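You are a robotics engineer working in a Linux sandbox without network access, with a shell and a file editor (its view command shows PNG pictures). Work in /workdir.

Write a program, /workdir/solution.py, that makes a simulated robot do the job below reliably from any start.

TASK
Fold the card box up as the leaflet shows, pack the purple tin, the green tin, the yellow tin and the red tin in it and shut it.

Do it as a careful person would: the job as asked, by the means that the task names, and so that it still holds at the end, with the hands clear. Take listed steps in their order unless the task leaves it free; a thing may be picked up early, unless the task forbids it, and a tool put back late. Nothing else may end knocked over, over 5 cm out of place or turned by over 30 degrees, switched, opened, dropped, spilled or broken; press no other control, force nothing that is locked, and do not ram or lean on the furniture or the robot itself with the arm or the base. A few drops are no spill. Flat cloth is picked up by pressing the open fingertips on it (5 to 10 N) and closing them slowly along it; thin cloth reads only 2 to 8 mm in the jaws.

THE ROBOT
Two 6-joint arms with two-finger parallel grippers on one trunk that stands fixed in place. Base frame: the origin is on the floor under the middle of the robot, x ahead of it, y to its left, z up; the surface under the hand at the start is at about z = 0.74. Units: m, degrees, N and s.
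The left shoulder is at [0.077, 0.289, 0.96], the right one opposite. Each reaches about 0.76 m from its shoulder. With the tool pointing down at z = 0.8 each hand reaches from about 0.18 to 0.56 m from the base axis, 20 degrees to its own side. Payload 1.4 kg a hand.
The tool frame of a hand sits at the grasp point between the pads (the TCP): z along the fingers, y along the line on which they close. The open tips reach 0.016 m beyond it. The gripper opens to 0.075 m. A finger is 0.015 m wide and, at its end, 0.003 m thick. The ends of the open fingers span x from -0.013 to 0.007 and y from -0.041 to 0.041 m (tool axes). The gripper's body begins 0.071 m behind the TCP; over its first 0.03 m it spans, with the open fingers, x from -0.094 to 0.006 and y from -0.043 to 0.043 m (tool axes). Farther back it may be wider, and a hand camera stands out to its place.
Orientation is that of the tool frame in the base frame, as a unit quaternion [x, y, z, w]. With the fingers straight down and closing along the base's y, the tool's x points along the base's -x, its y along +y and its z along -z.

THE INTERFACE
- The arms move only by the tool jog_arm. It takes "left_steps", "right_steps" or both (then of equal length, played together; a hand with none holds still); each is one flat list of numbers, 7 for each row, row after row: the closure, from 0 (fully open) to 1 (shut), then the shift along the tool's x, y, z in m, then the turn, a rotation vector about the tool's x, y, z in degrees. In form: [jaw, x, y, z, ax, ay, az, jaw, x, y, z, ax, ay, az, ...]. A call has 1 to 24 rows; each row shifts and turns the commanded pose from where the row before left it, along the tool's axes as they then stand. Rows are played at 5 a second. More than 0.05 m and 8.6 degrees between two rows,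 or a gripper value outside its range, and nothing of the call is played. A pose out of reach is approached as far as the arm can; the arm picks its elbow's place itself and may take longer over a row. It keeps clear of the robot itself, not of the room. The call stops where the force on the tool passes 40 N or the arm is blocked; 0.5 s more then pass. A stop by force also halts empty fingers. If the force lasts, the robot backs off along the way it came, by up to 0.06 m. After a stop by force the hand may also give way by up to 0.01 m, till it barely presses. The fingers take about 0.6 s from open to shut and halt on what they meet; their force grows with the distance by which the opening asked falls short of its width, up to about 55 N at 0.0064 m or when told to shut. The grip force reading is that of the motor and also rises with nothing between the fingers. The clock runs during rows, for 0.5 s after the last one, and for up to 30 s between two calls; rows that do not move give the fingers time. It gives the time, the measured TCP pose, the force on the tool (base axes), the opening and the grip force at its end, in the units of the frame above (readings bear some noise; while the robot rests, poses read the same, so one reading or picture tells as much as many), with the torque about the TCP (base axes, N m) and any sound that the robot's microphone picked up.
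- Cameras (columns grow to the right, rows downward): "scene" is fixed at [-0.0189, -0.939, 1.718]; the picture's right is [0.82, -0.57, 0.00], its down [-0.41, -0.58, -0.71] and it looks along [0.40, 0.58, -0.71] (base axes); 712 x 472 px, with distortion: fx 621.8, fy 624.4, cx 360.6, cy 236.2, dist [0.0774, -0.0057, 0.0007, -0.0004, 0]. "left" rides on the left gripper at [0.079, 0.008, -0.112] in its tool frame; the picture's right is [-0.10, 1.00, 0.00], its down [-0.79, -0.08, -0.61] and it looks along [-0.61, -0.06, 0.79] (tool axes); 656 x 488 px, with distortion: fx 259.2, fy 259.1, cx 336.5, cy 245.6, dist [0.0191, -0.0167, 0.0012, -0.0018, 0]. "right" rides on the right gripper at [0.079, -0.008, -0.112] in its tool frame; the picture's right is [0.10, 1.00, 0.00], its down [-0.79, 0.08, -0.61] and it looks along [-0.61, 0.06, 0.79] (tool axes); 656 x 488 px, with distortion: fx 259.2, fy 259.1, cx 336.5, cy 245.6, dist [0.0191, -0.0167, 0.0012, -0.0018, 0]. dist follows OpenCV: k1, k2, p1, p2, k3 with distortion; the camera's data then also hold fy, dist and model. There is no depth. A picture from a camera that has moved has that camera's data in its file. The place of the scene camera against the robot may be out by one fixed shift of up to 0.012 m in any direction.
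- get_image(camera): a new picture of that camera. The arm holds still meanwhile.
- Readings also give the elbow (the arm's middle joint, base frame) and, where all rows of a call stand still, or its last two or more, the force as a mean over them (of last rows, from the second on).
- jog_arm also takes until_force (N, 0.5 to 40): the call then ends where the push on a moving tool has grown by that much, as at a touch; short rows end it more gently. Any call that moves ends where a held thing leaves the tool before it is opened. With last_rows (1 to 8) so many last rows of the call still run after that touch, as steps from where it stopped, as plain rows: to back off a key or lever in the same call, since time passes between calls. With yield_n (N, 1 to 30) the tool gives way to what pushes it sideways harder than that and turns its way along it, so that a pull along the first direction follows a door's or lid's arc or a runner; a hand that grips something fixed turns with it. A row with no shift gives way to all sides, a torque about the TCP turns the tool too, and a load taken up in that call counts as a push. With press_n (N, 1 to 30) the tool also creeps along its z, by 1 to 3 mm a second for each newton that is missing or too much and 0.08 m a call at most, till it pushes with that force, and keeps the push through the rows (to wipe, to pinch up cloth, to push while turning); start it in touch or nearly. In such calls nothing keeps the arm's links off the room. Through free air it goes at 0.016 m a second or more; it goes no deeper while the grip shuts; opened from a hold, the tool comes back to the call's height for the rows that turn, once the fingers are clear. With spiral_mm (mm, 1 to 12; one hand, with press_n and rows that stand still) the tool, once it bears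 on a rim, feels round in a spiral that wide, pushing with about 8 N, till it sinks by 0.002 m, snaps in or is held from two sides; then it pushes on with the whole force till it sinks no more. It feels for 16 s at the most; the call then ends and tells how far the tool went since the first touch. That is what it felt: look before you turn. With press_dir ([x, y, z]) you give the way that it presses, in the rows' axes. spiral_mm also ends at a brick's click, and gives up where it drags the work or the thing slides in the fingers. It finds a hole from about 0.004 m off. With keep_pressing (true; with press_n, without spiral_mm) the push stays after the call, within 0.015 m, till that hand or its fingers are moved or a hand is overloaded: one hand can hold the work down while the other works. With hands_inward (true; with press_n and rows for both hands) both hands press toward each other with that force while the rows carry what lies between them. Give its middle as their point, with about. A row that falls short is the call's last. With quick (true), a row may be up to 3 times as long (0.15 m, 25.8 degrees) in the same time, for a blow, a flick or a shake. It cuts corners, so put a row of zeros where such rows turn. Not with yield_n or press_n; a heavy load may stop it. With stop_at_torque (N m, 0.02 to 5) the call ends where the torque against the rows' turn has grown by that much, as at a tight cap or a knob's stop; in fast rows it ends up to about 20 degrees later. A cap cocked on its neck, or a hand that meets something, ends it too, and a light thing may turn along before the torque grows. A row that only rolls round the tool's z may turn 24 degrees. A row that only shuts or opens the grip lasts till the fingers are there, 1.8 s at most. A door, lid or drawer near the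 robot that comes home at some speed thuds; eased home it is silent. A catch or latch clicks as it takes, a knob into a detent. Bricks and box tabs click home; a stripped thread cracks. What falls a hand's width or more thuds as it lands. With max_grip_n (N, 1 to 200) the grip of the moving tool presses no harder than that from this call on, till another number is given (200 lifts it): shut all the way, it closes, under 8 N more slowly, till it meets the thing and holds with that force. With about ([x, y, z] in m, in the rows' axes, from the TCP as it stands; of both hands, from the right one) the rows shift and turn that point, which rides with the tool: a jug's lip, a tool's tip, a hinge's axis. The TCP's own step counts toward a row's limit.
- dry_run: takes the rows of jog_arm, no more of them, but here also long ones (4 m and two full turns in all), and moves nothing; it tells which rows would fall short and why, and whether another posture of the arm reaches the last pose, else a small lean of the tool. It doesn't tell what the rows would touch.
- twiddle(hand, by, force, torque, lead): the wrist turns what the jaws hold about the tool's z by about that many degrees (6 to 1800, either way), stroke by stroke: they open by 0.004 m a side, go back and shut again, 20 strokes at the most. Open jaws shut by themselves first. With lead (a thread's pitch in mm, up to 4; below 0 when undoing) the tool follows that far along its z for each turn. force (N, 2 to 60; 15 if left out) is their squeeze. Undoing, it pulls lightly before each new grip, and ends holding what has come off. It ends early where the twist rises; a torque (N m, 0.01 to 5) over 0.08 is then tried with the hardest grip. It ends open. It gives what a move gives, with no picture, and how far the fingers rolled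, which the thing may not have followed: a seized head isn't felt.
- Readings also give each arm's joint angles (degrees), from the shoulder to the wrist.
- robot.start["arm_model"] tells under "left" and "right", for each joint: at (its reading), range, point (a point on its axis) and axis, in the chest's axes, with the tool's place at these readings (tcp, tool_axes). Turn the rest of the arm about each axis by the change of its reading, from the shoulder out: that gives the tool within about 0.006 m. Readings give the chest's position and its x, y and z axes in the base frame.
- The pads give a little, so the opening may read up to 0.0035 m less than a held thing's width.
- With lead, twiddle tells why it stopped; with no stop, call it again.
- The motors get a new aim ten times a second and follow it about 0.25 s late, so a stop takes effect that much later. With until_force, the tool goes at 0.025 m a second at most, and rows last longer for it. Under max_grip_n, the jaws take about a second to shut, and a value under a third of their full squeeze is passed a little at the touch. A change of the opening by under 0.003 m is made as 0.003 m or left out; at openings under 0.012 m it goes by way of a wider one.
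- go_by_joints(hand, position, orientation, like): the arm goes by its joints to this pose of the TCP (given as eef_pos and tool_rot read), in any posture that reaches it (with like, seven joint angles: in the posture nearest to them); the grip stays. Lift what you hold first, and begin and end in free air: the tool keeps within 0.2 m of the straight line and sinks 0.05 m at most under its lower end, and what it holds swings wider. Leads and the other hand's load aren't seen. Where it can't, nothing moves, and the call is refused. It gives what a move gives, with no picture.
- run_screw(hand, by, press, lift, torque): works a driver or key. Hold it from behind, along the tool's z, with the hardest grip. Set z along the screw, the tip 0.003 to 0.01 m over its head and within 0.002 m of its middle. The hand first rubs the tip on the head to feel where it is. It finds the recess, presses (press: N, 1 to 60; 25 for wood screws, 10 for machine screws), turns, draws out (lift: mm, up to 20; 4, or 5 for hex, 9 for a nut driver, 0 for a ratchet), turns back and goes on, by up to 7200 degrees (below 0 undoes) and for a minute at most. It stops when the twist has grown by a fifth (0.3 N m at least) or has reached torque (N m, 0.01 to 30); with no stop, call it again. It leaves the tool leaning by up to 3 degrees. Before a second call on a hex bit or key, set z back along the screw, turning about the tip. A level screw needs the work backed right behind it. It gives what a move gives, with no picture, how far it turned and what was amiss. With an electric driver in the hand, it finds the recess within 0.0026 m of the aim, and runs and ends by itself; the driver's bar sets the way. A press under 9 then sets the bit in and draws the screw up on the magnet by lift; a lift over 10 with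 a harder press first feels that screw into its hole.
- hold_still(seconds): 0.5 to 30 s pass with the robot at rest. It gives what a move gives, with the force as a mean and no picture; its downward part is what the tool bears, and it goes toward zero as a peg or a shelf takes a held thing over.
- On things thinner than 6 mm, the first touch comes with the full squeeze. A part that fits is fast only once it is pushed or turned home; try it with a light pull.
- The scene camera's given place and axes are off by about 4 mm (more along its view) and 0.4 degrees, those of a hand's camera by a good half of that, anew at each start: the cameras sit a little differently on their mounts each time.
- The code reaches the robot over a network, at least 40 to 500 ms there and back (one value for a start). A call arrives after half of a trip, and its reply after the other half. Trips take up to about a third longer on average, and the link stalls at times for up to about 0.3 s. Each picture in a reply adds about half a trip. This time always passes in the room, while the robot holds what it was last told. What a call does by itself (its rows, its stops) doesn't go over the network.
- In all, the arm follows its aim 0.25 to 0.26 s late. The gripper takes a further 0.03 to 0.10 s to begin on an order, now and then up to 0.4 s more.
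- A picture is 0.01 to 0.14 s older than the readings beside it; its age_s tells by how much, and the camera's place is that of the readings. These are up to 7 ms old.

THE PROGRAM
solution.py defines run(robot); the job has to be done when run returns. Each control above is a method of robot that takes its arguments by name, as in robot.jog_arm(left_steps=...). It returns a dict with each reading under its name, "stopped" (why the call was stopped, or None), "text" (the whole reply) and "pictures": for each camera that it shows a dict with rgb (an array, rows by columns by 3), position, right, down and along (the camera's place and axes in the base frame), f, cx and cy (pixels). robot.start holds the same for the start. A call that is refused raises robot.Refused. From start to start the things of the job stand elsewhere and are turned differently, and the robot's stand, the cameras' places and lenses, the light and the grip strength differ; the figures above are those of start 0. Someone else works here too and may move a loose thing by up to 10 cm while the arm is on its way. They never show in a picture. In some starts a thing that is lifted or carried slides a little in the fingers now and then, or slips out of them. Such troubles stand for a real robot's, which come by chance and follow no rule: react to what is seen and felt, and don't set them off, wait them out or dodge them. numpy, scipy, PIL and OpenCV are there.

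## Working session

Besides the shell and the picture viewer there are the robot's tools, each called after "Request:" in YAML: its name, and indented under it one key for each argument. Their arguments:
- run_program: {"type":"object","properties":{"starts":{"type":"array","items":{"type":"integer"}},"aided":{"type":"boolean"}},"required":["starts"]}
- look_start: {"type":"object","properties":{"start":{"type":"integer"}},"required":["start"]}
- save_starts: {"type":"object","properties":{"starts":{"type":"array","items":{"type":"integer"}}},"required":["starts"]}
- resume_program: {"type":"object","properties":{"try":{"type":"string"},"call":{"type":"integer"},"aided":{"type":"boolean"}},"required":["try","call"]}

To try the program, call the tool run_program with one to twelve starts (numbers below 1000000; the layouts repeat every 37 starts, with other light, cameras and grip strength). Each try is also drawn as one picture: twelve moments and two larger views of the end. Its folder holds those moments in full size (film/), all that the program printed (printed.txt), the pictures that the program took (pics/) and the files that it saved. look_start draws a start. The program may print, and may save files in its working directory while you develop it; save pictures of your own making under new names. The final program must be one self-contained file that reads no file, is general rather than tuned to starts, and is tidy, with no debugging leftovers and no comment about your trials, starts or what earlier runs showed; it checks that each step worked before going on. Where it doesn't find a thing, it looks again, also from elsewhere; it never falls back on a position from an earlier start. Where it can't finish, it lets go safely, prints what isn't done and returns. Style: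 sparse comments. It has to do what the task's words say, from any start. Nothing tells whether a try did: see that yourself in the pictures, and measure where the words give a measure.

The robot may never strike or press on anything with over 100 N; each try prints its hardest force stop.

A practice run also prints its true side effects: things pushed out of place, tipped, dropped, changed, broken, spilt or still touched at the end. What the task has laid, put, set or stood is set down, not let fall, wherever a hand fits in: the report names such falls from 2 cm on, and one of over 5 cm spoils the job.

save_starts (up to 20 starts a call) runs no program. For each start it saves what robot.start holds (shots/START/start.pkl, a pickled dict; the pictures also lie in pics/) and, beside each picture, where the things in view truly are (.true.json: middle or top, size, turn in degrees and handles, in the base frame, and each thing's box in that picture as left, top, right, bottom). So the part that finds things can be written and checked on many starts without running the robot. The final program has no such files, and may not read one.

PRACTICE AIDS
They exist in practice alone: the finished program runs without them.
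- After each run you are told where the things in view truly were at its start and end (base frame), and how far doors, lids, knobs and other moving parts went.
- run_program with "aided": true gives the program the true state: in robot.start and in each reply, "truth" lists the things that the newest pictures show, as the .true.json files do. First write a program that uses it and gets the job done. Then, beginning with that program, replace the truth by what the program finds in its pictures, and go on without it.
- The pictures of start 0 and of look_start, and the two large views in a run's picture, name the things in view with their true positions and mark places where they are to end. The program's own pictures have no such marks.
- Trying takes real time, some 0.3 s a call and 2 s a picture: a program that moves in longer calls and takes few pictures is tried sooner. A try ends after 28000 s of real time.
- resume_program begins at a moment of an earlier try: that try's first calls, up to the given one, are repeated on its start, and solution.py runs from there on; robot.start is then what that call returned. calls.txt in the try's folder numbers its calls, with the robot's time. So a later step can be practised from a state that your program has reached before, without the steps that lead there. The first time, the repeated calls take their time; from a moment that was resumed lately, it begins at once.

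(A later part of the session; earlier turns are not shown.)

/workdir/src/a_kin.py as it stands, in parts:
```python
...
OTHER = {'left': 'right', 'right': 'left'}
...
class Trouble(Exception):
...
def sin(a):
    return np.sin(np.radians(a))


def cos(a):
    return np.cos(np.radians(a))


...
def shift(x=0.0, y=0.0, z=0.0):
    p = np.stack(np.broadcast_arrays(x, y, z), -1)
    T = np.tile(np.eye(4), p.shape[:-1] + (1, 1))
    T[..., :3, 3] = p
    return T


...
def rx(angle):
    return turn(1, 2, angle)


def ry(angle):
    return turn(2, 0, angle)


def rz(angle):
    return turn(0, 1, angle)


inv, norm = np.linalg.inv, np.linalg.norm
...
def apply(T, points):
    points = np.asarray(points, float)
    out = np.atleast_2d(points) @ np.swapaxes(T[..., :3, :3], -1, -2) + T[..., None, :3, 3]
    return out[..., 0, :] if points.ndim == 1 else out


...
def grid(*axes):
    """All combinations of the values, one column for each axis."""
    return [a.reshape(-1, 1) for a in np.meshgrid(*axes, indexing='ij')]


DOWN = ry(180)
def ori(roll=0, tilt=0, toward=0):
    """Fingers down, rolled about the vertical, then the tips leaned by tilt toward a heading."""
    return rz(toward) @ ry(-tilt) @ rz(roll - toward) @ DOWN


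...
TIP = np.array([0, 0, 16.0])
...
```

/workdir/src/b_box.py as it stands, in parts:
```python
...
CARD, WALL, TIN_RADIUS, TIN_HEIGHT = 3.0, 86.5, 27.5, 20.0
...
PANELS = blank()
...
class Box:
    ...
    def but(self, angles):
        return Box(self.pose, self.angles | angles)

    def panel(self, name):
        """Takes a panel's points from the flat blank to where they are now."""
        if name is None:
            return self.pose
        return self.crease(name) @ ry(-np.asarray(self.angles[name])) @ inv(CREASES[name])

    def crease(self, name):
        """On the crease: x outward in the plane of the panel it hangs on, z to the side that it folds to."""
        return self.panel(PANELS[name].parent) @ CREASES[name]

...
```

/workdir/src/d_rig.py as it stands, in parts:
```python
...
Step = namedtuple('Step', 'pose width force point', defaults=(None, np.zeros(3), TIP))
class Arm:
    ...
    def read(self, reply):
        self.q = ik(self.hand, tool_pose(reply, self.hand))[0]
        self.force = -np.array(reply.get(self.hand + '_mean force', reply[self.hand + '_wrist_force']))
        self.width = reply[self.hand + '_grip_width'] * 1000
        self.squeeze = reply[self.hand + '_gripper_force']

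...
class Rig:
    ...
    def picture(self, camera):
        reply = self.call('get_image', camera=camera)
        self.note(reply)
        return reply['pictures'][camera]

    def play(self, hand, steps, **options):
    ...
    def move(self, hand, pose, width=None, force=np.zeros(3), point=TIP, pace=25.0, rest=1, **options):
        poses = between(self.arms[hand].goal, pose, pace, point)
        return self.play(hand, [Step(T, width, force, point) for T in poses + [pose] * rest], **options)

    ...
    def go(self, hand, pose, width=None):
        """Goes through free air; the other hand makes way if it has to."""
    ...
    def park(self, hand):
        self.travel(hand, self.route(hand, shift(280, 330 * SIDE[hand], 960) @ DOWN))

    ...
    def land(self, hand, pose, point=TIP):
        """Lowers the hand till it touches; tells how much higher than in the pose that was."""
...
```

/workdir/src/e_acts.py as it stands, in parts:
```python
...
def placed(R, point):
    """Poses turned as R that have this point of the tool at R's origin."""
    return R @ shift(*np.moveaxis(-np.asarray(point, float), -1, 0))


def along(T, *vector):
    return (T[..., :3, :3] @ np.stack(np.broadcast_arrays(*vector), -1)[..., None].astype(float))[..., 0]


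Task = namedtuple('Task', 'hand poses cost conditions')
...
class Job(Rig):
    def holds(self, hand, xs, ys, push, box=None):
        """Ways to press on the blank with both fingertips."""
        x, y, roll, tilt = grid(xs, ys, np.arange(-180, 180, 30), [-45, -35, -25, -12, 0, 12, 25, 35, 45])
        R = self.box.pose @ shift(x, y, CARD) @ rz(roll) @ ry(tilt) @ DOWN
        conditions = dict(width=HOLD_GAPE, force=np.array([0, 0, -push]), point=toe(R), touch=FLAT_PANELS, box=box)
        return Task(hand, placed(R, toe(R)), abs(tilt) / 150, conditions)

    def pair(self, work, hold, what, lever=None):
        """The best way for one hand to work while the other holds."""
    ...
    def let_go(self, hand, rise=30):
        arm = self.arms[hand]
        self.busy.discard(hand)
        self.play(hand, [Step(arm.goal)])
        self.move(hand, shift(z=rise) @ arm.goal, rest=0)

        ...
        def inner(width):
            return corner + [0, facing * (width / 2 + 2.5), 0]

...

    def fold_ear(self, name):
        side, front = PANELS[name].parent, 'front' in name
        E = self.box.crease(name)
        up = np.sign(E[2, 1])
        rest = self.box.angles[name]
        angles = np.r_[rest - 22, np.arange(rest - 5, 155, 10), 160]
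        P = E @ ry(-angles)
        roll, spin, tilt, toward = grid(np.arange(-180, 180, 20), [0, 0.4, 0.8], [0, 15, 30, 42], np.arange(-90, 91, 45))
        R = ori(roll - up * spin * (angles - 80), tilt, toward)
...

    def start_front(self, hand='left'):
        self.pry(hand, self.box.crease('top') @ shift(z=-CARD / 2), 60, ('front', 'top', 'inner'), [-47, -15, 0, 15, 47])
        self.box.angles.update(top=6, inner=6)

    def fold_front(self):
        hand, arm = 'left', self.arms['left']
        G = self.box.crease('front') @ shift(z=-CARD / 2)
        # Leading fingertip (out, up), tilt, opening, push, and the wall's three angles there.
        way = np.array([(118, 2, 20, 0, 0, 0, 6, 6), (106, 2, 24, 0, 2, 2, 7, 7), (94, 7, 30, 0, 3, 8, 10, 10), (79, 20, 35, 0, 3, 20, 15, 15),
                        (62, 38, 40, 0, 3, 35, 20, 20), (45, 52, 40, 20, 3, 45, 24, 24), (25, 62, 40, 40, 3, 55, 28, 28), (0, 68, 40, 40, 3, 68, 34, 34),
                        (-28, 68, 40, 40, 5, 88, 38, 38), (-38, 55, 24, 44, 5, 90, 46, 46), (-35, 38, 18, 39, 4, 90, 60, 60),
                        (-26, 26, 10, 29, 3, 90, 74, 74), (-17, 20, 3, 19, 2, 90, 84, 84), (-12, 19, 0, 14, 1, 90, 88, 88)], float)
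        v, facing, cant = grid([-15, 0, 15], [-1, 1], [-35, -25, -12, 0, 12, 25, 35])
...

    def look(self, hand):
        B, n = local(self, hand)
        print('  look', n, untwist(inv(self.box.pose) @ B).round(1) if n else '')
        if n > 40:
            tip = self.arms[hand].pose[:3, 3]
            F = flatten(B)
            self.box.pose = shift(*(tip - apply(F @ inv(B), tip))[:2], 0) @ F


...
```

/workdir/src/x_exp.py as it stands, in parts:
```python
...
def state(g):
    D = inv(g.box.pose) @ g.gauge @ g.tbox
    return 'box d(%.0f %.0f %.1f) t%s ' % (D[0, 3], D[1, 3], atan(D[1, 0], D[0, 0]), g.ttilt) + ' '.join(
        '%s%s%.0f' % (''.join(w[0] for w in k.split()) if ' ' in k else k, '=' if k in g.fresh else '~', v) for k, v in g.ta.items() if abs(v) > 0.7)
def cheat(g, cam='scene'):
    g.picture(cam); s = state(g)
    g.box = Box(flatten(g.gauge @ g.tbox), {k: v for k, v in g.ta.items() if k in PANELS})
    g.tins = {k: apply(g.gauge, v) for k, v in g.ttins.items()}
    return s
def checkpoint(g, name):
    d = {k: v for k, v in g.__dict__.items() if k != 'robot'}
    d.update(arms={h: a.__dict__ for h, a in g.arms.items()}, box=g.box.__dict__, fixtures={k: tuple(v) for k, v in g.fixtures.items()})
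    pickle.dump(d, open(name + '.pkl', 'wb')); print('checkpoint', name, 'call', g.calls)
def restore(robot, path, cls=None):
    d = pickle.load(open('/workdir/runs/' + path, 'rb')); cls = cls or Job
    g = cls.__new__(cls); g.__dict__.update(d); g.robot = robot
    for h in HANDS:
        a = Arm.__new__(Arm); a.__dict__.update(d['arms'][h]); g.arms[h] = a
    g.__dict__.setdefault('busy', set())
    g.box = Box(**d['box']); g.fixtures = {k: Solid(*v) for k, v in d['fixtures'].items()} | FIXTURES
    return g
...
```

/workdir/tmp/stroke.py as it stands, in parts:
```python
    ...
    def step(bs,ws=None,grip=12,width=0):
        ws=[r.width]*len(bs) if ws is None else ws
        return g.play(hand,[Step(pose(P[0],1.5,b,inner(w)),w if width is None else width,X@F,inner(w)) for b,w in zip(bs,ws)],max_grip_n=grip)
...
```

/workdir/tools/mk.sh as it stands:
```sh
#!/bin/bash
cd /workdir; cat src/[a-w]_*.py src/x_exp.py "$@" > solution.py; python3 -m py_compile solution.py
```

```bash
cd /workdir
python3 - <<'EOF'
import re
s=open('src/e_acts.py').read()
a=s.index("    def fold_ear(self, name):"); b=s.index("    def start_front(self")
s=s[:a]+'''    def fold_ear(self, name, most=152):
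        """One finger sweeps the ear round while the other stays outside the side; the jaws then close on both."""
        side, front = PANELS[name].parent, 'front' in name
        hand, rest = 'left' if front else 'right', self.box.angles[name]
        box = self.box.but({side: 85})
        E = box.crease(name)
        inward = -np.sign(E[2, 1])
        H = E @ rx(90 * inward)
        angles = np.r_[rest - 24, rest - 12, np.linspace(rest, most, 17)]
        x = 42 * cos(angles) + 1.5 * sin(angles)
        y = 42 * sin(angles) - 1.5 * cos(angles) - np.interp(angles, (70, 100), (5, 0))
        gape = np.maximum(y + 2.5, 14)
        tilt, swing, cant = grid([30, 36, 42, 50], [-24, -12, 0, 12, 24], [-10, 0, 10])
        point = np.stack(np.broadcast_arrays(-8, -inward * gape / 2, 16), -1)
        poses = placed(H @ shift(x, inward * y, 0) @ rz(swing * np.interp(angles, (60, 130), (1, 0.3))) @ rx(cant) @ ori(180, tilt, 180), point)
        push = np.interp(angles, (rest - 12, rest + 10, 100, 140), (0, 0.8, 0.8, 0))
        force = along(H, -push * sin(angles), inward * push * cos(angles), 0)
        key = np.arange(0, len(angles), 3)
        conditions = dict(width=gape[key], force=force[key], point=point[key], touch=(name, side), box=box.but({name: np.maximum(angles[key], rest)}))
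        cost = abs(tilt - 44) / 30 + abs(swing) / 60 + abs(cant) / 30
        hold = self.holds(OTHER[hand], [-30, 0, 30], [-30, -65, -112] if front else [20, 50], 14)
        i, pose = self.pair(Task(hand, poses[:, key], cost, conditions), hold, 'fold the ' + name)
        print('  tilt', tilt[i], 'swing', swing[i], 'cant', cant[i])
        steps = [Step(*step) for step in zip(poses[i], gape, force, point)]
        self.go(hand, shift(z=45) @ steps[0].pose, gape[0])
        self.hold(OTHER[hand], pose, 14)
        half = np.searchsorted(angles, 70)
        self.play(hand, [Step(shift(z=20) @ steps[0].pose), steps[0]] + steps[:half] + [steps[half]] * 3)
        self.picture(hand); print('  half', state(self))
        self.play(hand, steps[half:] + steps[-1:] * 8)
        self.picture(hand); print('  over', (H[:3, :3].T @ (self.arms[hand].pose - steps[-1].pose)[:3, 3]).round(), 'w %.0f' % self.arms[hand].width, state(self))
        back = [step._replace(force=np.zeros(3)) for step in steps[:half - 1:-1]]
        self.play(hand, back + [Step(shift(z=z) @ back[-1].pose) for z in (0, 20, 45)])
        self.box.angles[name] = 88
        self.let_go(OTHER[hand])
        self.picture(hand); print('  done', state(self))

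'''+s[b:]
a=s.index("    def fold_front(self):"); b=s.index("    def look(self")
s=s[:a]+'''    def follow(self, hand, steps, chunk=2, watch=None):
        """Plays the steps a few at a time, pushing harder or less as the soft wrist lags or leads."""
        arm, bias = self.arms[hand], np.zeros(3)
        for k in range(0, len(steps), chunk):
            part = [step._replace(force=step.force + bias) for step in steps[k:k + chunk]]
            if not self.play(hand, part + part[-1:]):
                raise Trouble(f'the {hand} hand was stopped')
            last = part[-1]
            bias = np.clip(bias + 0.15 * (apply(last.pose, last.point) - apply(arm.pose, last.point)), -8, 8)
            if watch: watch(k, last, bias)
        return bias

    def fold_front(self):
        hand, arm = 'left', self.arms['left']
        G = self.box.crease('front') @ shift(z=-CARD / 2)
        # The wall's three angles; then the tool's tilt, its opening, the fingertip's overlap and its push inward and up.
        way = np.array([(0, 2, 8, 35, 14, 8, 1, 0), (6, 5, 12, 35, 14, 10, 2, 1), (20, 8, 18, 35, 14, 12, 2, 1), (45, 11, 26, 35, 30, 12, 2, 0.5),
                        (68, 13, 34, 38, 50, 12, 2, -1), (78, 16, 46, 38, 55, 11, 2, -2), (82, 20, 68, 32, 54, 10, 0.5, -4),
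                        (86, 24, 92, 22, 44, 10, 0, -4), (89, 32, 114, 10, 28, 12, 0, -3), (90, 45, 120, 2, 16, 16, 0, -2)], float)
        way = np.array([np.interp(np.arange(0, len(way) - 0.9, 1 / 4), np.arange(len(way)), column) for column in way.T]).T
        angles = dict(zip(('front', 'top', 'inner'), way.T))
        tilt, gape, overlap, push, lift = way.T[3:]
        heading = way[:, :3].sum(1)
        edge = apply(inv(G) @ self.box.but(angles).panel('inner'), [0, 194.5, 0])
        heading = np.maximum(heading, 102 - tilt)
        u = edge[:, 0] - overlap * cos(heading) + np.interp(heading, (150, 200), (3, 0))
        z = edge[:, 2] - overlap * sin(heading)
        u, z, tilt, gape, push, lift = (np.r_[a[0] + d, a] for a, d in ((u, 10), (z, 0), (tilt, 0), (gape, 0), (push, -push[0]), (lift, 0)))
        v, facing, cant = grid([-15, 0, 15], [-1, 1], [-35, -25, -12, 0, 12, 25, 35])
        point = (facing * gape / 2)[..., None] * [0, 1, 0] + TIP
        poses = placed(G @ shift(u, v, np.maximum(z, 2)) @ ry(tilt) @ rx(cant) @ rz(90 * facing) @ DOWN, point)
        force = along(G, -push, 0, lift)
        key = np.arange(1, len(u), 4)
        box = self.box.but({name: a[key - 1] for name, a in angles.items()})
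        conditions = dict(width=gape[key], force=force[key], point=point[:, key], box=box, touch=('front', 'top', 'inner', 'near front ear', 'far front ear'))
        hold = self.holds(OTHER[hand], [-20, 0, 20], [-50, -35], 25)
        i, pose = self.pair(Task(hand, poses[:, key], abs(cant) / 60 + abs(v) / 100, conditions), hold, 'fold the front wall')
        print('  v', v[i], 'facing', facing[i], 'cant', cant[i])
        steps = [Step(*step) for step in zip(poses[i], gape, force, point[i])]

        def log(tag, step, bias=np.zeros(3)):
            if tag in (0, 4, 8, 12, 16, 20, 24, 28, 30, 32, 34, 36) or isinstance(tag, str):
                self.picture('right'); T = inv(G) @ arm.pose
                print('  ', tag, 'w%.0f f%.0f' % (arm.width, arm.squeeze), apply(inv(G) @ step.pose, step.point)[::2].round(), apply(T, step.point)[::2].round(), (G[:3, :3].T @ bias)[::2].round(1), state(self), [l for l in self.text.split('\\n') if 'sound' in l or 'click' in l] or '')

        self.go(hand, shift(z=25) @ steps[0].pose, gape[0])
        self.hold(OTHER[hand], pose, 25)
        self.play(hand, [steps[0]._replace(pose=shift(z=10) @ steps[0].pose), steps[0]])
        self.follow(hand, steps, 2, log)
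        checkpoint(self, 'rolled')
        self.play(hand, [steps[-1]._replace(width=0, force=np.zeros(3))] * 4)
        log('pinch', steps[-1])
        self.play(hand, [steps[-1]._replace(width=30, force=np.zeros(3))] * 4)
        log('open', steps[-1])
        self.move(hand, shift(z=60) @ arm.goal)
        self.let_go(OTHER[hand])
        log('done', steps[-1])

'''+s[b:]
open('src/e_acts.py','w').write(s)
s=open('src/x_exp.py').read()
s=s.replace("""for k, v in g.ta.items() if abs(v) > 0.7)""","""for k, v in g.ta.items() if abs(v) > 0.7 and (k in g.fresh or abs(v) > 10))""")
open('src/x_exp.py','w').write(s)
EOF
cat tools/mk.sh; grep -n "checkpoint\|call" runs/039_start1/printed.txt | head; cat > tmp/r.py <<'EOF'
def run(robot):
    g=restore(robot,'037_start1/sides.pkl')
    g.start_front(); cheat(g); checkpoint(g,'pried')
    for name in ('near front ear','far front ear'):
        g.fold_ear(name); cheat(g)
    checkpoint(g,'ears')
    g.fold_front(); cheat(g); checkpoint(g,'front')
EOF
sh tools/mk.sh tmp/r.py; python3 tools/mock.py 1
```

```text
#!/bin/bash
cd /workdir; cat src/[a-w]_*.py src/x_exp.py "$@" > solution.py; python3 -m py_compile solution.py
20:checkpoint ears call 166
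39:checkpoint front call 209
  plan start a fold left score 1.00 of 1.50
  v 15 facing -1 cant 0 most 32
  look 0 
   squeeze w 0.0 f 0 [ 63.1  26.3 -29.5] [ 0. -0. -0.] b 8.5 box d(9 0 4.3) t0 
   32 w 0.0 f 0 [-122.3  -29.6  -83.1] [ 0. -0. -0.] b 1.2 box d(9 0 4.3) t0 
   back w 75.0 f 0 [-121.7   17.    30.6] [ 0. -0. -0.] b 8.1 box d(9 0 4.3) t0 
checkpoint pried call 125
  pair fold the near front ear left work 1.32 hold 1.50 gap 3.05 cost 0.07
  tilt [42] swing [0] cant [0]
  hold right [  12. -110.  -10.] tilt 0 [0. 0. 0.]
  half box d(9 0 4.3) t0 
  over [ 1.  0. -1.] w 24 box d(9 0 4.3) t0 
  done box d(9 0 4.3) t0 
  pair fold the far front ear left work 1.50 hold 1.50 gap 3.07 cost 0.47
  tilt [42] swing [24] cant [0]
  hold right [ -27. -118.   -8.] tilt 0 [0. 0. 0.]
  half box d(9 0 4.3) t0 
  over [-0.  1. -1.] w 24 box d(9 0 4.3) t0 
  done box d(9 0 4.3) t0 
checkpoint ears call 151
  pair fold the front wall left work 0.42 hold 1.50 gap 1.07 cost 0.00
  v [0] facing [-1] cant [0]
  hold right [-32. -84. -15.] tilt 0 [0. 0. 0.]
   0 w14 f0 [107.   2.] [104.   4.] [ 0.5 -0.3] box d(9 0 4.3) t0  
   4 w14 f0 [103.  17.] [100.  20.] [ 1.6 -1.2] box d(9 0 4.3) t0  
   8 w14 f0 [88. 46.] [87. 47.] [ 1.9 -1.5] box d(9 0 4.3) t0  
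   12 w30 f0 [50. 81.] [50. 80.] [ 1.8 -1.4] box d(9 0 4.3) t0  
   16 w50 f0 [ 8. 91.] [10. 86.] [ 1.6 -0.5] box d(9 0 4.3) t0  
   20 w55 f0 [-16.  85.] [-15.  80.] [1.3 0.9] box d(9 0 4.3) t0  
   24 w54 f0 [-32.  67.] [-28.  61.] [0.3 2.7] box d(9 0 4.3) t0  
   28 w44 f0 [-37.  45.] [-36.  43.] [-0.1  3.5] box d(9 0 4.3) t0  
   30 w36 f0 [-32.  36.] [-33.  35.] [0.  3.6] box d(9 0 4.3) t0  
   32 w28 f0 [-26.  28.] [-27.  28.] [0.1 3.5] box d(9 0 4.3) t0  
   34 w22 f0 [-20.  26.] [-21.  26.] [0.2 3.4] box d(9 0 4.3) t0  
   36 w16 f0 [-15.  25.] [-15.  26.] [0.3 3.3] box d(9 0 4.3) t0  
checkpoint rolled call 188
   pinch w0 f0 [-15.  25.] [-15.  24.] [0. 0.] box d(9 0 4.3) t0  
   open w30 f0 [-15.  25.] [-15.  24.] [0. 0.] box d(9 0 4.3) t0  
   done w30 f0 [-15.  25.] [-15.  86.] [0. 0.] box d(9 0 4.3) t0  
checkpoint front call 196
rows 362
```

Request:
resume_program:
  try: "037_start1"
  call: 107
  aided: true

```text
start 1: the program ran to its end; ended at 352 s after 110 calls; force stops 0; side effects: none; picture: runs/040_start1/film.png
truly, at the start (base frame, m): card box middle [0.372, -0.068, 0.741], turned 170.0 degrees; purple tin middle [0.247, 0.244, 0.75], turned 68.0 degrees; card box inside top [0.372, -0.07, 0.743], turned 170.0 degrees; green tin middle [0.344, 0.269, 0.75], turned -8.0 degrees; yellow tin middle [0.422, 0.243, 0.75], turned -84.0 degrees; red tin middle [0.509, 0.229, 0.75], turned -97.0 degrees; card box right side middle [0.262, -0.049, 0.741], turned to 0.0 degrees (shut 90.0, open 0.0); card box right front ear middle [0.281, 0.061, 0.741], turned to -0.0 degrees (shut 90.0, open 0.0); card box front wall middle [0.392, 0.042, 0.741], turned to -0.0 degrees (shut 90.0, open 0.0); card box wall top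 middle [0.396, 0.071, 0.741], turned to -0.0 degrees (shut 90.0, open 0.0); card box right back ear middle [0.243, -0.16, 0.741], turned to 0.0 degrees (shut 90.0, open 0.0); card box inner wall middle [0.401, 0.099, 0.741], turned to -0.0 degrees (shut 90.0, open 0.0); card box back wall middle [0.353, -0.179, 0.741], turned to -0.0 degrees (shut 90.0, open 0.0); card box left side middle [0.483, -0.087, 0.741], turned to 0.0 degrees (shut 90.0, open 0.0); card box left front ear middle [0.502, 0.023, 0.741], turned to -0.0 degrees (shut 90.0, open 0.0); card box right lid wing middle [0.234, -0.27, 0.741], turned to 0.0 degrees (shut 90.0, open 0.0)
truly, at the end (base frame, m): card box middle [0.355, -0.084, 0.742], turned 168.0 degrees; purple tin middle [0.247, 0.244, 0.75], turned 68.0 degrees; card box inside top [0.355, -0.086, 0.743], turned 168.0 degrees; green tin middle [0.344, 0.269, 0.75], turned -8.0 degrees; yellow tin middle [0.422, 0.243, 0.75], turned -84.0 degrees; card box back wall middle [0.331, -0.194, 0.742], turned to 0.0 degrees (shut 90.0, open 0.0); card box right side middle [0.268, -0.066, 0.767], turned to 83.6 degrees (shut 90.0, open 0.0); card box left front ear middle [0.443, -0.001, 0.772], turned to 55.0 degrees (shut 90.0, open 0.0); card box right front ear middle [0.312, 0.027, 0.77], turned to 54.5 degrees (shut 90.0, open 0.0); card box right back ear middle [0.241, -0.174, 0.767], turned to -6.0 degrees (shut 90.0, open 0.0); card box front wall middle [0.379, 0.025, 0.741], turned to -0.0 degrees (shut 90.0, open 0.0); card box wall top middle [0.385, 0.054, 0.742], turned to 0.6 degrees (shut 90.0, open 0.0); card box left side middle [0.445, -0.104, 0.767], turned to 77.1 degrees (shut 90.0, open 0.0); card box inner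 wall middle [0.391, 0.081, 0.746], turned to 8.7 degrees (shut 90.0, open 0.0); card box left back ear middle [0.422, -0.213, 0.766], turned to -1.2 degrees (shut 90.0, open 0.0); card box lid middle [0.309, -0.299, 0.742], turned to -0.0 degrees (shut 90.0, open 0.0)
truly, parts that move: card box right side turns from 90 (shut) to 0 (open) degrees: 0 at the start, 0 to 89.2 on the way, 83.6 at the end; card box right front ear turns from 90 (shut) to 0 (open) degrees: -0 at the start, -6 to 99.5 on the way, 54.5 at the end; card box front wall turns from 90 (shut) to 0 (open) degrees: -0 at the start, -0.1 to -0 on the way, -0 at the end; card box wall top turns from 90 (shut) to 0 (open) degrees: -0 at the start, -0 to 14 on the way, 0.6 at the end; card box right back ear turns from 90 (shut) to 0 (open) degrees: 0 at the start, -6 to 0 on the way, -6 at the end; card box inner wall turns from 90 (shut) to 0 (open) degrees: -0 at the start, -0 to 27.5 on the way, 8.7 at the end; card box back wall turns from 90 (shut) to 0 (open) degrees: -0 at the start, -0 to 1.9 on the way, 0 at the end; card box left side turns from 90 (shut) to 0 (open) degrees: 0 at the start, 0 to 81.9 on the way, 77.1 at the end
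air fold the far front ear left work 1.14 hold 1.50 gap 1.56 cost 0.07
  tilt [42] swing [0] cant [0]
  land right -2.5 F -1.4 -> -7.8 rise 0.7 [ 1.6 -1.1]
  hold right [  32. -112.    4.] tilt 0 [ -2.  -2. -17.]
  half box d(0 -0 0.0) t0 ns~89 nfe~55 nbe=-6 inner=9 fs=82 ffe=73 fbe=-1
  over [20. -7. -3.] w 23 box d(5 -6 -3.7) t0 ns~89 nfe~55 nbe=-6 inner=9 fs=82 ffe=100 fbe=-1
  done box d(5 -6 -3.9) t0 ns~89 nfe=54 nbe=-6 inner=9 fs=77 ffe=55 fbe=-1
checkpoint ears call 166
  pair fold the front wall left work 0.42 hold 1.50 gap 1.07 cost 0.00
  v [0] facing [-1] cant [0]
  land right -2.5 F -1.3 -> -9.1 rise 1.0 [-0.7  0.3]
  hold right [-24. -50.   4.] tilt 0 [ -4.  -1. -25.]
   0 w14 f1 [107.   2.] [114.  12.] [-1.  -1.5] box d(0 -0 -0.0) t0 ns=84 nfe=54 nbe=-6 inner=9 fs=77 ffe=55 fbe=-1 
   4 w14 f0 [103.  17.] [101.  16.] [-0.9 -1.5] box d(0 -0 -0.0) t0 ns=84 nfe=54 nbe=-6 inner=9 fs=77 ffe=55 fbe=-1 
   8 w14 f0 [88. 46.] [86. 46.] [-0.1 -1.3] box d(0 -0 -0.0) t0 ns=84 nfe=54 nbe=-6 inner=9 fs=77 ffe=55 fbe=-1 
   12 w30 f0 [50. 81.] [47. 79.] [ 1.  -1.1] box d(-1 -0 0.1) t0 ns=84 nfe=54 nbe=-6 inner=9 fs=77 ffe=55 fbe=-1 
   16 w50 f0 [ 8. 91.] [10. 86.] [0.7 0.2] box d(-1 -0 -0.0) t0 ns=84 nfe=54 nbe=-6 inner=9 fs=77 ffe=55 fbe=-1 
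   20 w56 f0 [-16.  85.] [-16.  83.] [0.5 0.9] box d(-1 -0 -0.0) t0 ns=84 nfe=54 nbe=-6 inner=9 fs=77 ffe=55 fbe=-1 
   24 w53 f0 [-32.  67.] [-27.  62.] [-0.3  2. ] box d(-1 -0 -0.0) t0 ns=84 nfe=54 nbe=-6 inner=9 fs=77 ffe=55 fbe=-1 
   28 w43 f0 [-37.  45.] [-35.  44.] [-0.5  2.7] box d(-1 -0 -0.0) t0 ns=84 nfe=54 nbe=-6 inner=9 fs=77 ffe=55 fbe=-1 
   30 w36 f0 [-32.  36.] [-33.  36.] [-0.4  2.7] box d(-1 -0 -0.0) t0 ns=84 nfe=54 nbe=-6 inner=9 fs=77 ffe=55 fbe=-1 
   32 w28 f0 [-26.  28.] [-27.  28.] [-0.2  2.6] box d(-1 -0 -0.1) t0 ns=84 nfe=54 nbe=-6 inner=9 fs=77 ffe=55 fbe=-1 
   34 w22 f0 [-20.  26.] [-21.  26.] [-0.1  2.6] box d(-1 -0 -0.1) t0 ns=84 nfe=54 nbe=-6 inner=9 fs=77 ffe=55 fbe=-1 
   36 w16 f0 [-15.  25.] [-15.  25.] [-0.   2.6] box d(-1 -0 -0.1) t0 ns=84 nfe=54 nbe=-6 inner=9 fs=77 ffe=55 fbe=-1 
checkpoint rolled call 208
   pinch w0 f45 [-15.  25.] [-16.  25.] [0. 0.] box d(-1 -0 -0.1) t0 ns=84 nfe=54 nbe=-6 inner=9 fs=77 ffe=55 fbe=-1 
   open w30 f0 [-15.  25.] [-15.  24.] [0. 0.] box d(-1 -0 -0.1) t0 ns=84 nfe=54 nbe=-6 inner=9 fs=77 ffe=55 fbe=-1 
   done w30 f0 [-15.  25.] [-14.  82.] [0. 0.] box d(-1 -0 -0.1) t0 ns=84 nfe=54 nbe=-6 inner=9 fs=77 ffe=55 fbe=-1 
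checkpoint front call 217
```

```bash
cd /workdir; head -16 runs/040_start1/printed.txt; python3 - <<'EOF'
s=open('src/e_acts.py').read()
s=s.replace("gape = np.maximum(y + 2.5, 14)","gape = np.maximum(y + np.interp(angles, (110, 140), (17, 2.5)), 14)")
s=s.replace("[(0, 2, 8, 35, 14, 8, 1, 0), (6, 5, 12, 35, 14, 10, 2, 1), (20, 8, 18, 35, 14, 12, 2, 1)","[(0, 2, 8, 35, 0, 8, 1, 0), (6, 5, 12, 35, 0, 10, 2, 1), (20, 8, 18, 35, 0, 12, 2, 1)")
open('src/e_acts.py','w').write(s)
EOF
cat > tmp/r.py <<'EOF'
def run(robot):
    g=restore(robot,'040_start1/pried.pkl')
    for name in ('near front ear','far front ear'):
        g.fold_ear(name); cheat(g)
    checkpoint(g,'ears')
    g.fold_front(); cheat(g); checkpoint(g,'front')
EOF
sh tools/mk.sh tmp/r.py; python3 tools/mock.py 1 | grep pair
```

```text
  plan start a fold left score 1.00 of 1.50
  v 15 facing -1 cant 0 most 32
  look 63 [-4.  -1.4  1.9  0.1 -0.   0.1]
  land left -2.5 F -1.2 -> -7.1 rise 1.7 [ 1.  -0.3]
   squeeze w 60.7 f 14 [-6.7 16.5 -0.3] [  1.   2. -30.] b -2.7 box d(4 3 0.1) t0 ns=83 nfe=-6 fs=79 ffe=-1
   32 w 53.3 f 9 [ 3.1 16.6  7.5] [ -8.   1. -33.] b 34.5 box d(4 1 0.0) t0 ns=83 nfe=-6 top=12 inner=28 fs=79 ffe=-1
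   back w 74.7 f 0 [ 4.  14.9 28.6] [0. 0. 1.] b 8.1 box d(4 1 0.0) t0 ns=83 nfe=-6 inner=9 fs=79 ffe=-1
checkpoint pried call 130
  pair fold the near front ear left work 1.32 hold 1.50 gap 3.06 cost 0.07
  tilt [42] swing [0] cant [0]
  land right -2.5 F -1.1 -> -8.1 rise 0.7 [-1.3 -0.3]
  hold right [  29. -112.    4.] tilt 0 [ -1.  -0. -12.]
  half box d(0 0 -0.0) t0 ns=88 nfe=72 nbe=-6 inner=9 fs=79 fbe=-1
  over [11. 17. -6.] w 24 box d(-9 -14 5.9) t2 ns=89 nfe=100 nbe=-6 inner=9 back=2 fs=79 fbe=-1
  done box d(-8 -13 5.9) t0 ns~89 nfe=55 nbe=-6 inner=9 fs=79 fbe=-1
  pair fold the far front ear left work 1.14 hold 1.50 gap 1.56 cost 0.07
  pair fold the near front ear left work 1.32 hold 1.50 gap 3.06 cost 0.07
  pair fold the far front ear left work 1.50 hold 1.50 gap 3.07 cost 0.47
  pair fold the front wall left work 1.30 hold 1.50 gap 1.07 cost 0.00
```

Request:
resume_program:
  try: "040_start1"
  call: 130
  aided: true

```text
start 1: the program ran to its end; ended at 350 s after 85 calls; force stops 0; side effects: none; picture: runs/041_start1/film.png
truly, at the start (base frame, m): card box middle [0.372, -0.068, 0.741], turned 170.0 degrees; purple tin middle [0.247, 0.244, 0.75], turned 68.0 degrees; card box inside top [0.372, -0.07, 0.743], turned 170.0 degrees; green tin middle [0.344, 0.269, 0.75], turned -8.0 degrees; yellow tin middle [0.422, 0.243, 0.75], turned -84.0 degrees; red tin middle [0.509, 0.229, 0.75], turned -97.0 degrees; card box right side middle [0.262, -0.049, 0.741], turned to 0.0 degrees (shut 90.0, open 0.0); card box right front ear middle [0.281, 0.061, 0.741], turned to -0.0 degrees (shut 90.0, open 0.0); card box front wall middle [0.392, 0.042, 0.741], turned to -0.0 degrees (shut 90.0, open 0.0); card box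 wall top middle [0.396, 0.071, 0.741], turned to -0.0 degrees (shut 90.0, open 0.0); card box right back ear middle [0.243, -0.16, 0.741], turned to 0.0 degrees (shut 90.0, open 0.0); card box inner wall middle [0.401, 0.099, 0.741], turned to -0.0 degrees (shut 90.0, open 0.0); card box back wall middle [0.353, -0.179, 0.741], turned to -0.0 degrees (shut 90.0, open 0.0); card box left side middle [0.483, -0.087, 0.741], turned to 0.0 degrees (shut 90.0, open 0.0); card box left front ear middle [0.502, 0.023, 0.741], turned to -0.0 degrees (shut 90.0, open 0.0); card box right lid wing middle [0.234, -0.27, 0.741], turned to 0.0 degrees (shut 90.0, open 0.0)
truly, at the end (base frame, m): card box middle [0.363, -0.067, 0.742], turned 165.0 degrees; purple tin middle [0.247, 0.244, 0.75], turned 68.0 degrees; card box inside top [0.362, -0.069, 0.743], turned 165.0 degrees; green tin middle [0.344, 0.269, 0.75], turned -8.0 degrees; yellow tin middle [0.422, 0.243, 0.75], turned -84.0 degrees; card box inner wall middle [0.387, 0.027, 0.802], turned to 68.6 degrees (shut 90.0, open 0.0); card box wall top middle [0.392, 0.047, 0.785], turned to 28.1 degrees (shut 90.0, open 0.0); card box front wall middle [0.388, 0.032, 0.762], turned to 52.5 degrees (shut 90.0, open 0.0); card box back wall middle [0.334, -0.176, 0.741], turned to -0.0 degrees (shut 90.0, open 0.0); card box right side middle [0.276, -0.044, 0.767], turned to 83.7 degrees (shut 90.0, open 0.0); card box right front ear middle [0.326, 0.032, 0.77], turned to 82.6 degrees (shut 90.0, open 0.0); card box left front ear middle [0.445, 0.001, 0.772], turned to 82.3 degrees (shut 90.0, open 0.0); card box right back ear middle [0.245, -0.152, 0.767], turned to -6.0 degrees (shut 90.0, open 0.0); card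 box left side middle [0.451, -0.09, 0.767], turned to 79.1 degrees (shut 90.0, open 0.0); card box left back ear middle [0.423, -0.198, 0.766], turned to -1.2 degrees (shut 90.0, open 0.0); card box lid middle [0.307, -0.279, 0.741], turned to 0.0 degrees (shut 90.0, open 0.0)
truly, parts that move: card box right side turns from 90 (shut) to 0 (open) degrees: 0 at the start, 0 to 88.9 on the way, 83.7 at the end; card box right front ear turns from 90 (shut) to 0 (open) degrees: -0 at the start, -6 to 147.5 on the way, 82.6 at the end; card box front wall turns from 90 (shut) to 0 (open) degrees: -0 at the start, -0.1 to 92.6 on the way, 52.5 at the end; card box wall top turns from 90 (shut) to 0 (open) degrees: -0 at the start, -0 to 56.9 on the way, 28.1 at the end; card box right back ear turns from 90 (shut) to 0 (open) degrees: 0 at the start, -6 to 0 on the way, -6 at the end; card box inner wall turns from 90 (shut) to 0 (open) degrees: -0 at the start, -0 to 123.6 on the way, 68.6 at the end; card box back wall turns from 90 (shut) to 0 (open) degrees: -0 at the start, -0 to 0.1 on the way, -0 at the end; card box left side turns from 90 (shut) to 0 (open) degrees: 0 at the start, 0 to 87.7 on the way, 79.1 at the end
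.0) t0 ns=82 nfe~81 nbe=-6 inner=9 fs=82 ffe=71 fbe=-1
  over [ 5. -2.  1.] w 23 box d(0 0 0.0) t0 ns=82 nfe~81 nbe=-6 inner=9 fs=84 ffe=149 fbe=-1
  done box d(0 0 0.0) t0 ns=82 nfe~81 nbe=-6 inner=9 fs=78 ffe=82 fbe=-1
checkpoint ears call 166
  pair fold the front wall left work 1.31 hold 1.50 gap 1.07 cost 0.00
  v [0] facing [-1] cant [0]
  land right -0.5 F -0.7 -> -4.2 rise 0.4 [-0.7 -0.5]
  hold right [-25. -51.   3.] tilt 0 [ -3.  -1. -26.]
   0 w0 f45 [107.   2.] [109.   3.] [-0.3 -0.1] box d(0 0 0.0) t0 ns=82 nfe=81 nbe=-6 inner=9 fs=78 ffe=82 fbe=-1 
   4 w0 f46 [103.  17.] [103.  17.] [-0.1  0.1] box d(0 0 0.0) t0 ns=82 nfe=81 front=3 top=2 nbe=-6 inner=11 fs=78 ffe=82 fbe=-1 
   8 w0 f46 [88. 46.] [90. 45.] [-0.4  0.3] box d(0 -1 -0.1) t0 ns=82 nfe=81 front=11 top=10 nbe=-6 inner=23 fs=78 ffe=82 fbe=-1 
   12 w30 f0 [50. 81.] [51. 80.] [-0.9  0.8] box d(0 -1 -0.6) t0 ns=82 nfe=81 front=38 top=15 nbe=-6 inner=28 fs=78 ffe=82 fbe=-1 
   16 w50 f0 [ 8. 91.] [ 9. 91.] [-0.7  0.6] box d(0 -1 -0.6) t0 ns=80 nfe=85 front=71 top=10 nbe=-6 inner=21 fs=78 ffe=84 fbe=-1 
   20 w56 f0 [-16.  85.] [-17.  87.] [-0.3  0.1] box d(0 -1 -0.6) t0 ns=80 nfe=90 front=90 top=10 nbe=-6 inner=20 fs=77 ffe=91 fbe=-1 
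   24 w54 f2 [-32.  67.] [-35.  72.] [ 0.4 -1.3] box d(0 -1 -0.7) t0 ns=80 nfe=104 front=93 top=33 nbe=-6 inner=31 fs=77 ffe=101 fbe=-1 
   28 w44 f1 [-37.  45.] [-37.  61.] [ 0.5 -4.7] box d(0 -1 -0.7) t0 ns=80 nfe=103 front=92 top=26 nbe=-6 inner=64 fs=80 ffe=101 fbe=-1 
   30 w36 f1 [-32.  36.] [-37.  56.] [ 1.2 -7.8] box d(0 -1 -0.7) t0 ns=81 nfe=103 front=92 top=27 nbe=-6 inner=68 fs=81 ffe=101 fbe=-1 
   32 w30 f15 [-26.  28.] [-32.  51.] [ 2.1 -8. ] box d(0 -1 -0.7) t0 ns=82 nfe=99 front=91 top=15 nbe=-6 inner=89 fs=82 ffe=97 fbe=-1 
   34 w24 f9 [-20.  26.] [-26.  39.] [ 2.9 -8. ] box d(0 -1 -0.6) t0 ns=85 nfe=90 front=89 top=34 nbe=-6 inner=110 fs=85 ffe=90 fbe=-1 
   36 w12 f8 [-15.  25.] [-14.  26.] [ 2.7 -8. ] box d(0 -1 -0.6) t0 ns=87 nfe=90 front=91 top=55 nbe=-6 inner=124 fs=87 ffe=90 fbe=-1 
checkpoint rolled call 206
   pinch w8 f60 [-15.  25.] [-11.  19.] [0. 0.] box d(0 -1 -0.6) t0 ns=88 nfe=90 front=91 top=57 nbe=-6 inner=122 fs=88 ffe=90 fbe=-1 
   open w30 f1 [-15.  25.] [-17.  22.] [0. 0.] box d(0 -1 -0.6) t0 ns=88 nfe=90 front=89 top=45 nbe=-6 inner=109 fs=88 ffe=90 fbe=-1 
   done w30 f0 [-15.  25.] [-13.  82.] [0. 0.] box d(0 -1 -0.6) t0 ns=84 nfe=83 front=52 top=28 nbe=-6 inner=69 fs=79 ffe=82 fbe=-1 
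checkpoint front call 215
```

```bash
cd /workdir
cat > tmp/r.py <<'EOF'
def run(robot):
    g=restore(robot,'041_start1/rolled.pkl')
    h='left'; a=g.arms[h]; G=g.box.crease('front')@shift(z=-1.5)
    def log(t):
        g.picture('right'); print(t,'w%.1f f%.0f'%(a.width,a.squeeze),apply(inv(G)@a.pose,TIP)[::2].round(1),a.force.round(),' '.join('%s=%.1f'%(k,g.ta[k]) for k in('front','top','inner')),[l for l in g.text.split('\n') if 'sound' in l or 'click' in l or 'heard' in l] or '')
    T=a.goal; T=shift(*(apply(G,[-3,0,25])-apply(T,TIP)))@T
    for grip in (12,25,200):
        g.play(h,[Step(T,22)]*4)
        g.play(h,[Step(T,0)]*7,max_grip_n=grip); log('grip %d'%grip)
        for f in (10,20,30):
            P=shift(z=apply(a.pose,TIP)[2]-apply(T,TIP)[2])@T
            g.play(h,[Step(P,0,np.array([0,0,-f]))]*3); log(f)
        g.play(h,[Step(P,0)]*3); log('unload')
        g.play(h,[Step(P,22)]*4); log('open')
EOF
sh tools/mk.sh tmp/r.py
```

```text
(no output)
```

Request:
resume_program:
  try: "041_start1"
  call: 206
  aided: true

```text
start 1: the program ran to its end; ended at 382 s after 39 calls; force stops 0; side effects: tin box is still touched; tin box inner is still touched; picture: runs/042_start1/film.png
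truly, at the start (base frame, m): card box middle [0.372, -0.068, 0.741], turned 170.0 degrees; purple tin middle [0.247, 0.244, 0.75], turned 68.0 degrees; card box inside top [0.372, -0.07, 0.743], turned 170.0 degrees; green tin middle [0.344, 0.269, 0.75], turned -8.0 degrees; yellow tin middle [0.422, 0.243, 0.75], turned -84.0 degrees; red tin middle [0.509, 0.229, 0.75], turned -97.0 degrees; card box right side middle [0.262, -0.049, 0.741], turned to 0.0 degrees (shut 90.0, open 0.0); card box right front ear middle [0.281, 0.061, 0.741], turned to -0.0 degrees (shut 90.0, open 0.0); card box front wall middle [0.392, 0.042, 0.741], turned to -0.0 degrees (shut 90.0, open 0.0); card box wall top middle [0.396, 0.071, 0.741], turned to -0.0 degrees (shut 90.0, open 0.0); card box right back ear middle [0.243, -0.16, 0.741], turned to 0.0 degrees (shut 90.0, open 0.0); card box inner wall middle [0.401, 0.099, 0.741], turned to -0.0 degrees (shut 90.0, open 0.0); card box back wall middle [0.353, -0.179, 0.741], turned to -0.0 degrees (shut 90.0, open 0.0); card box left side middle [0.483, -0.087, 0.741], turned to 0.0 degrees (shut 90.0, open 0.0); card box left front ear middle [0.502, 0.023, 0.741], turned to -0.0 degrees (shut 90.0, open 0.0); card box right lid wing middle [0.234, -0.27, 0.741], turned to 0.0 degrees (shut 90.0, open 0.0)
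truly, at the end (base frame, m): card box middle [0.362, -0.066, 0.741], turned 166.0 degrees; purple tin middle [0.247, 0.244, 0.75], turned 68.0 degrees; card box inside top [0.362, -0.068, 0.743], turned 166.0 degrees; green tin middle [0.344, 0.269, 0.75], turned -8.0 degrees; yellow tin middle [0.422, 0.243, 0.75], turned -84.0 degrees; red tin middle [0.509, 0.229, 0.75], turned -97.0 degrees; card box inner wall middle [0.38, 0.006, 0.773], turned to 111.4 degrees (shut 90.0, open 0.0); card box front wall middle [0.384, 0.018, 0.767], turned to 89.3 degrees (shut 90.0, open 0.0); card box wall top middle [0.383, 0.016, 0.795], turned to 52.0 degrees (shut 90.0, open 0.0); card box left front ear middle [0.439, 0.0, 0.768], turned to 89.5 degrees (shut 90.0, open 0.0); card box right front ear middle [0.326, 0.029, 0.768], turned to 89.5 degrees (shut 90.0, open 0.0); card box back wall middle [0.334, -0.175, 0.741], turned to 0.0 degrees (shut 90.0, open 0.0); card box right side middle [0.277, -0.044, 0.767], turned to 87.7 degrees (shut 90.0, open 0.0); card box right back ear middle [0.247, -0.152, 0.767], turned to -6.0 degrees (shut 90.0, open 0.0); card box left side middle [0.447, -0.088, 0.767], turned to 87.7 degrees (shut 90.0, open 0.0); card box left back ear middle [0.42, -0.196, 0.767], turned to -1.2 degrees (shut 90.0, open 0.0)
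truly, parts that move: card box right side turns from 90 (shut) to 0 (open) degrees: 0 at the start, 0 to 88.9 on the way, 87.7 at the end; card box right front ear turns from 90 (shut) to 0 (open) degrees: -0 at the start, -6 to 147.5 on the way, 89.5 at the end; card box front wall turns from 90 (shut) to 0 (open) degrees: -0 at the start, -0 to 92.6 on the way, 89.3 at the end; card box wall top turns from 90 (shut) to 0 (open) degrees: -0 at the start, -0 to 60.5 on the way, 52 at the end; card box right back ear turns from 90 (shut) to 0 (open) degrees: 0 at the start, -6 to 0 on the way, -6 at the end; card box inner wall turns from 90 (shut) to 0 (open) degrees: -0 at the start, -0 to 123.6 on the way, 111.4 at the end; card box back wall turns from 90 (shut) to 0 (open) degrees: -0 at the start, -0 to 0.1 on the way, 0 at the end; card box left side turns from 90 (shut) to 0 (open) degrees: 0 at the start, 0 to 87.9 on the way, 87.7 at the end
grip 12 w10.0 f12 [-4.6 24. ] [-0.  2.  0.] front=90.5 top=55.0 inner=121.5 
10 w9.6 f11 [-4.4 23. ] [ -2.   2. -11.] front=90.5 top=57.6 inner=120.4 
20 w9.6 f9 [-4.6 12.6] [ -0.   2. -13.] front=90.5 top=60.0 inner=119.5 
30 w9.6 f10 [-4.4  4. ] [ -1.   2. -26.] front=90.5 top=60.2 inner=119.2 
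unload w9.6 f8 [-3.5  4.7] [1. 1. 7.] front=90.5 top=60.2 inner=119.3 
open w21.8 f2 [-3.7  5.8] [0. 2. 3.] front=89.9 top=53.8 inner=116.7 
grip 25 w8.9 f30 [-3.2 21.9] [2. 2. 1.] front=90.5 top=58.2 inner=121.2 
10 w8.9 f30 [-3.5 21.5] [ -2.   5. -14.] front=90.5 top=58.9 inner=120.5 
20 w8.9 f31 [-3.5 20.9] [ -1.   3. -26.] front=90.5 top=59.7 inner=119.8 
30 w8.9 f30 [-3.  17.7] [ -2.   4. -32.] front=90.5 top=60.3 inner=119.2 
unload w8.9 f30 [-3.4 20.9] [ 4. -0. -2.] front=90.4 top=60.5 inner=119.0 
open w21.8 f0 [-4.7 19.9] [-1.  2. -1.] front=89.5 top=53.1 inner=112.9 
grip 200 w8.5 f60 [-3.2 23.3] [-2.  6.  0.] front=90.5 top=57.1 inner=122.1 
10 w8.5 f60 [-2.7 23.6] [ -3.   7. -14.] front=90.5 top=57.6 inner=121.7 
20 w8.5 f60 [-2.1 23. ] [  0.   5. -24.] front=90.5 top=58.3 inner=121.0 
30 w8.5 f60 [-1.5 19.5] [ -2.   7. -31.] front=90.5 top=58.6 inner=120.8 
unload w8.5 f60 [-2.6 22.4] [ 6.  0. -3.] front=90.5 top=59.0 inner=120.4 
open w22.6 f0 [-5.2 21.5] [-1.  2. -1.] front=89.3 top=52.0 inner=111.4
```

```bash
cd /workdir; python3 - <<'EOF'
s=open('src/e_acts.py').read()
a=s.index("    def look(self")
s=s[:a]+'''    def ridge(self, hand):
        """Ways to press on the front wall's top."""
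        G = self.box.crease('front') @ shift(z=-CARD / 2)
        v, facing, swing, tilt, cant = grid([-65, -45, -25, 25, 45, 65], [-1, 1], [-40, -20, 0, 20, 40], [-25, -12, 0], np.arange(-45, 46, 15))
        R = G @ shift(-5, v, 58) @ ry(tilt) @ rx(cant) @ rz(90 + 90 * facing + swing) @ DOWN
        box = self.box.but(dict(front=90, top=60, inner=120))
        conditions = dict(width=0, force=np.array([0, 0, -30]), touch=('front', 'top', 'inner', 'near front ear', 'far front ear'), box=box)
        return Task(hand, placed(R, TIP), abs(tilt) / 50 + abs(cant) / 100 + abs(swing) / 100 + abs(v) / 200, conditions)

'''+s[a:]
open('src/e_acts.py','w').write(s)
EOF
cat > tmp/r.py <<'EOF'
def run(robot):
    g=restore(robot,'041_start1/rolled.pkl')
    h='left'; a=g.arms[h]; r=g.arms['right']; G=g.box.crease('front')@shift(z=-1.5)
    def log(t,cam='right'):
        g.picture(cam); print(t,'w%.1f f%.0f'%(a.width,a.squeeze),apply(inv(G)@a.pose,TIP).round(1),a.force.round(),apply(inv(G)@r.pose,TIP).round(1),r.force.round(),' '.join('%s=%.1f'%(k,g.ta[k]) for k in('front','top','inner') if k in g.fresh),[l for l in g.text.split('\n') if 'sound' in l or 'click' in l or 'heard' in l] or '')
    g.box.angles.update(front=90,top=60,inner=120)
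    for k in ('near','far'): g.box.angles.update({k+' side':88,k+' front ear':90})
    v,cant=grid([-55,-35,-15,15,35,55],np.arange(-45,46,11.25))
    poses=placed(G@shift(-3,v,25)@rx(cant)@rz(-90)@DOWN,TIP)
    work=Task(h,poses,abs(cant)/100+abs(v)/300,dict(width=12,touch=('front','top','inner','near front ear','far front ear')))
    i,P=g.pair(work,g.ridge('right'),'press')
    print(v[i],cant[i],(inv(G)@P).round(2))
    T=poses[i,0]
    g.play(h,[Step(a.goal,14)]*3); g.let_go('right'); g.busy.add(h); g.park('right')
    g.move(h,T,14,pace=10); g.play(h,[Step(T,0,np.array([0,0,-2]))]*7,max_grip_n=15); log('pinched','left')
    g.go('right',shift(z=20)@P,0); g.land('right',P); log('landed')
    P=shift(*(apply(r.pose,TIP)-apply(P,TIP)))@P
    for f in (10,20,28,34):
        g.play('right',[Step(P,0,np.array([0,0,-f]))]*4); log(f)
    checkpoint(g,'pressed')
    g.play(h,[Step(T,30)]*5); log('opened')
    g.let_go('right'); log('free')
EOF
sh tools/mk.sh tmp/r.py;  python3 tools/mock.py 1 | head -20
```

```text
  pair press left work 1.50 hold 1.06 gap 1.04 cost 1.10
[15] [-33.75] [[-9.800e-01 -5.000e-02  2.000e-01 -8.210e+00]
 [ 0.000e+00  9.700e-01  2.600e-01 -6.914e+01]
 [-2.100e-01  2.500e-01 -9.400e-01  7.312e+01]
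 [ 0.000e+00  0.000e+00  0.000e+00  1.000e+00]]
pinched w0.0 f0 [ 1.2 21.2 21.7] [ 0.  0. -0.] [-366.5    5.1  203.7] [0. 0. 0.] front=-0.0 top=-0.0 inner=-0.0 
landed w0.0 f0 [ 1.2 21.2 21.7] [ 0.  0. -0.] [ -2.9 -65.9  58.2] [0. 0. 0.] front=-0.0 top=-0.0 inner=-0.0 
10 w0.0 f0 [ 1.2 21.2 21.7] [ 0.  0. -0.] [ -6.3 -68.   44.4] [0. 0. 0.] front=-0.0 top=-0.0 inner=-0.0 
20 w0.0 f0 [ 1.2 21.2 21.7] [ 0.  0. -0.] [-10.  -70.8  31.9] [0. 0. 0.] front=-0.0 top=-0.0 inner=-0.0 
28 w0.0 f0 [ 1.2 21.2 21.7] [ 0.  0. -0.] [-13.1 -72.9  22. ] [0. 0. 0.] front=-0.0 top=-0.0 inner=-0.0 
34 w0.0 f0 [ 1.2 21.2 21.7] [ 0.  0. -0.] [-15.6 -74.3  14.6] [0. 0. 0.] front=-0.0 top=-0.0 inner=-0.0 
checkpoint pressed call 224
opened w30.0 f0 [-1.3 15.8 25.3] [ 0.  0. -0.] [-15.6 -74.3  14.6] [0. 0. 0.] front=-0.0 top=-0.0 inner=-0.0 
free w30.0 f0 [-1.3 15.8 25.3] [ 0.  0. -0.] [ -3.  -65.5  86.9] [0. 0. 0.] front=-0.0 top=-0.0 inner=-0.0 
rows 78
```

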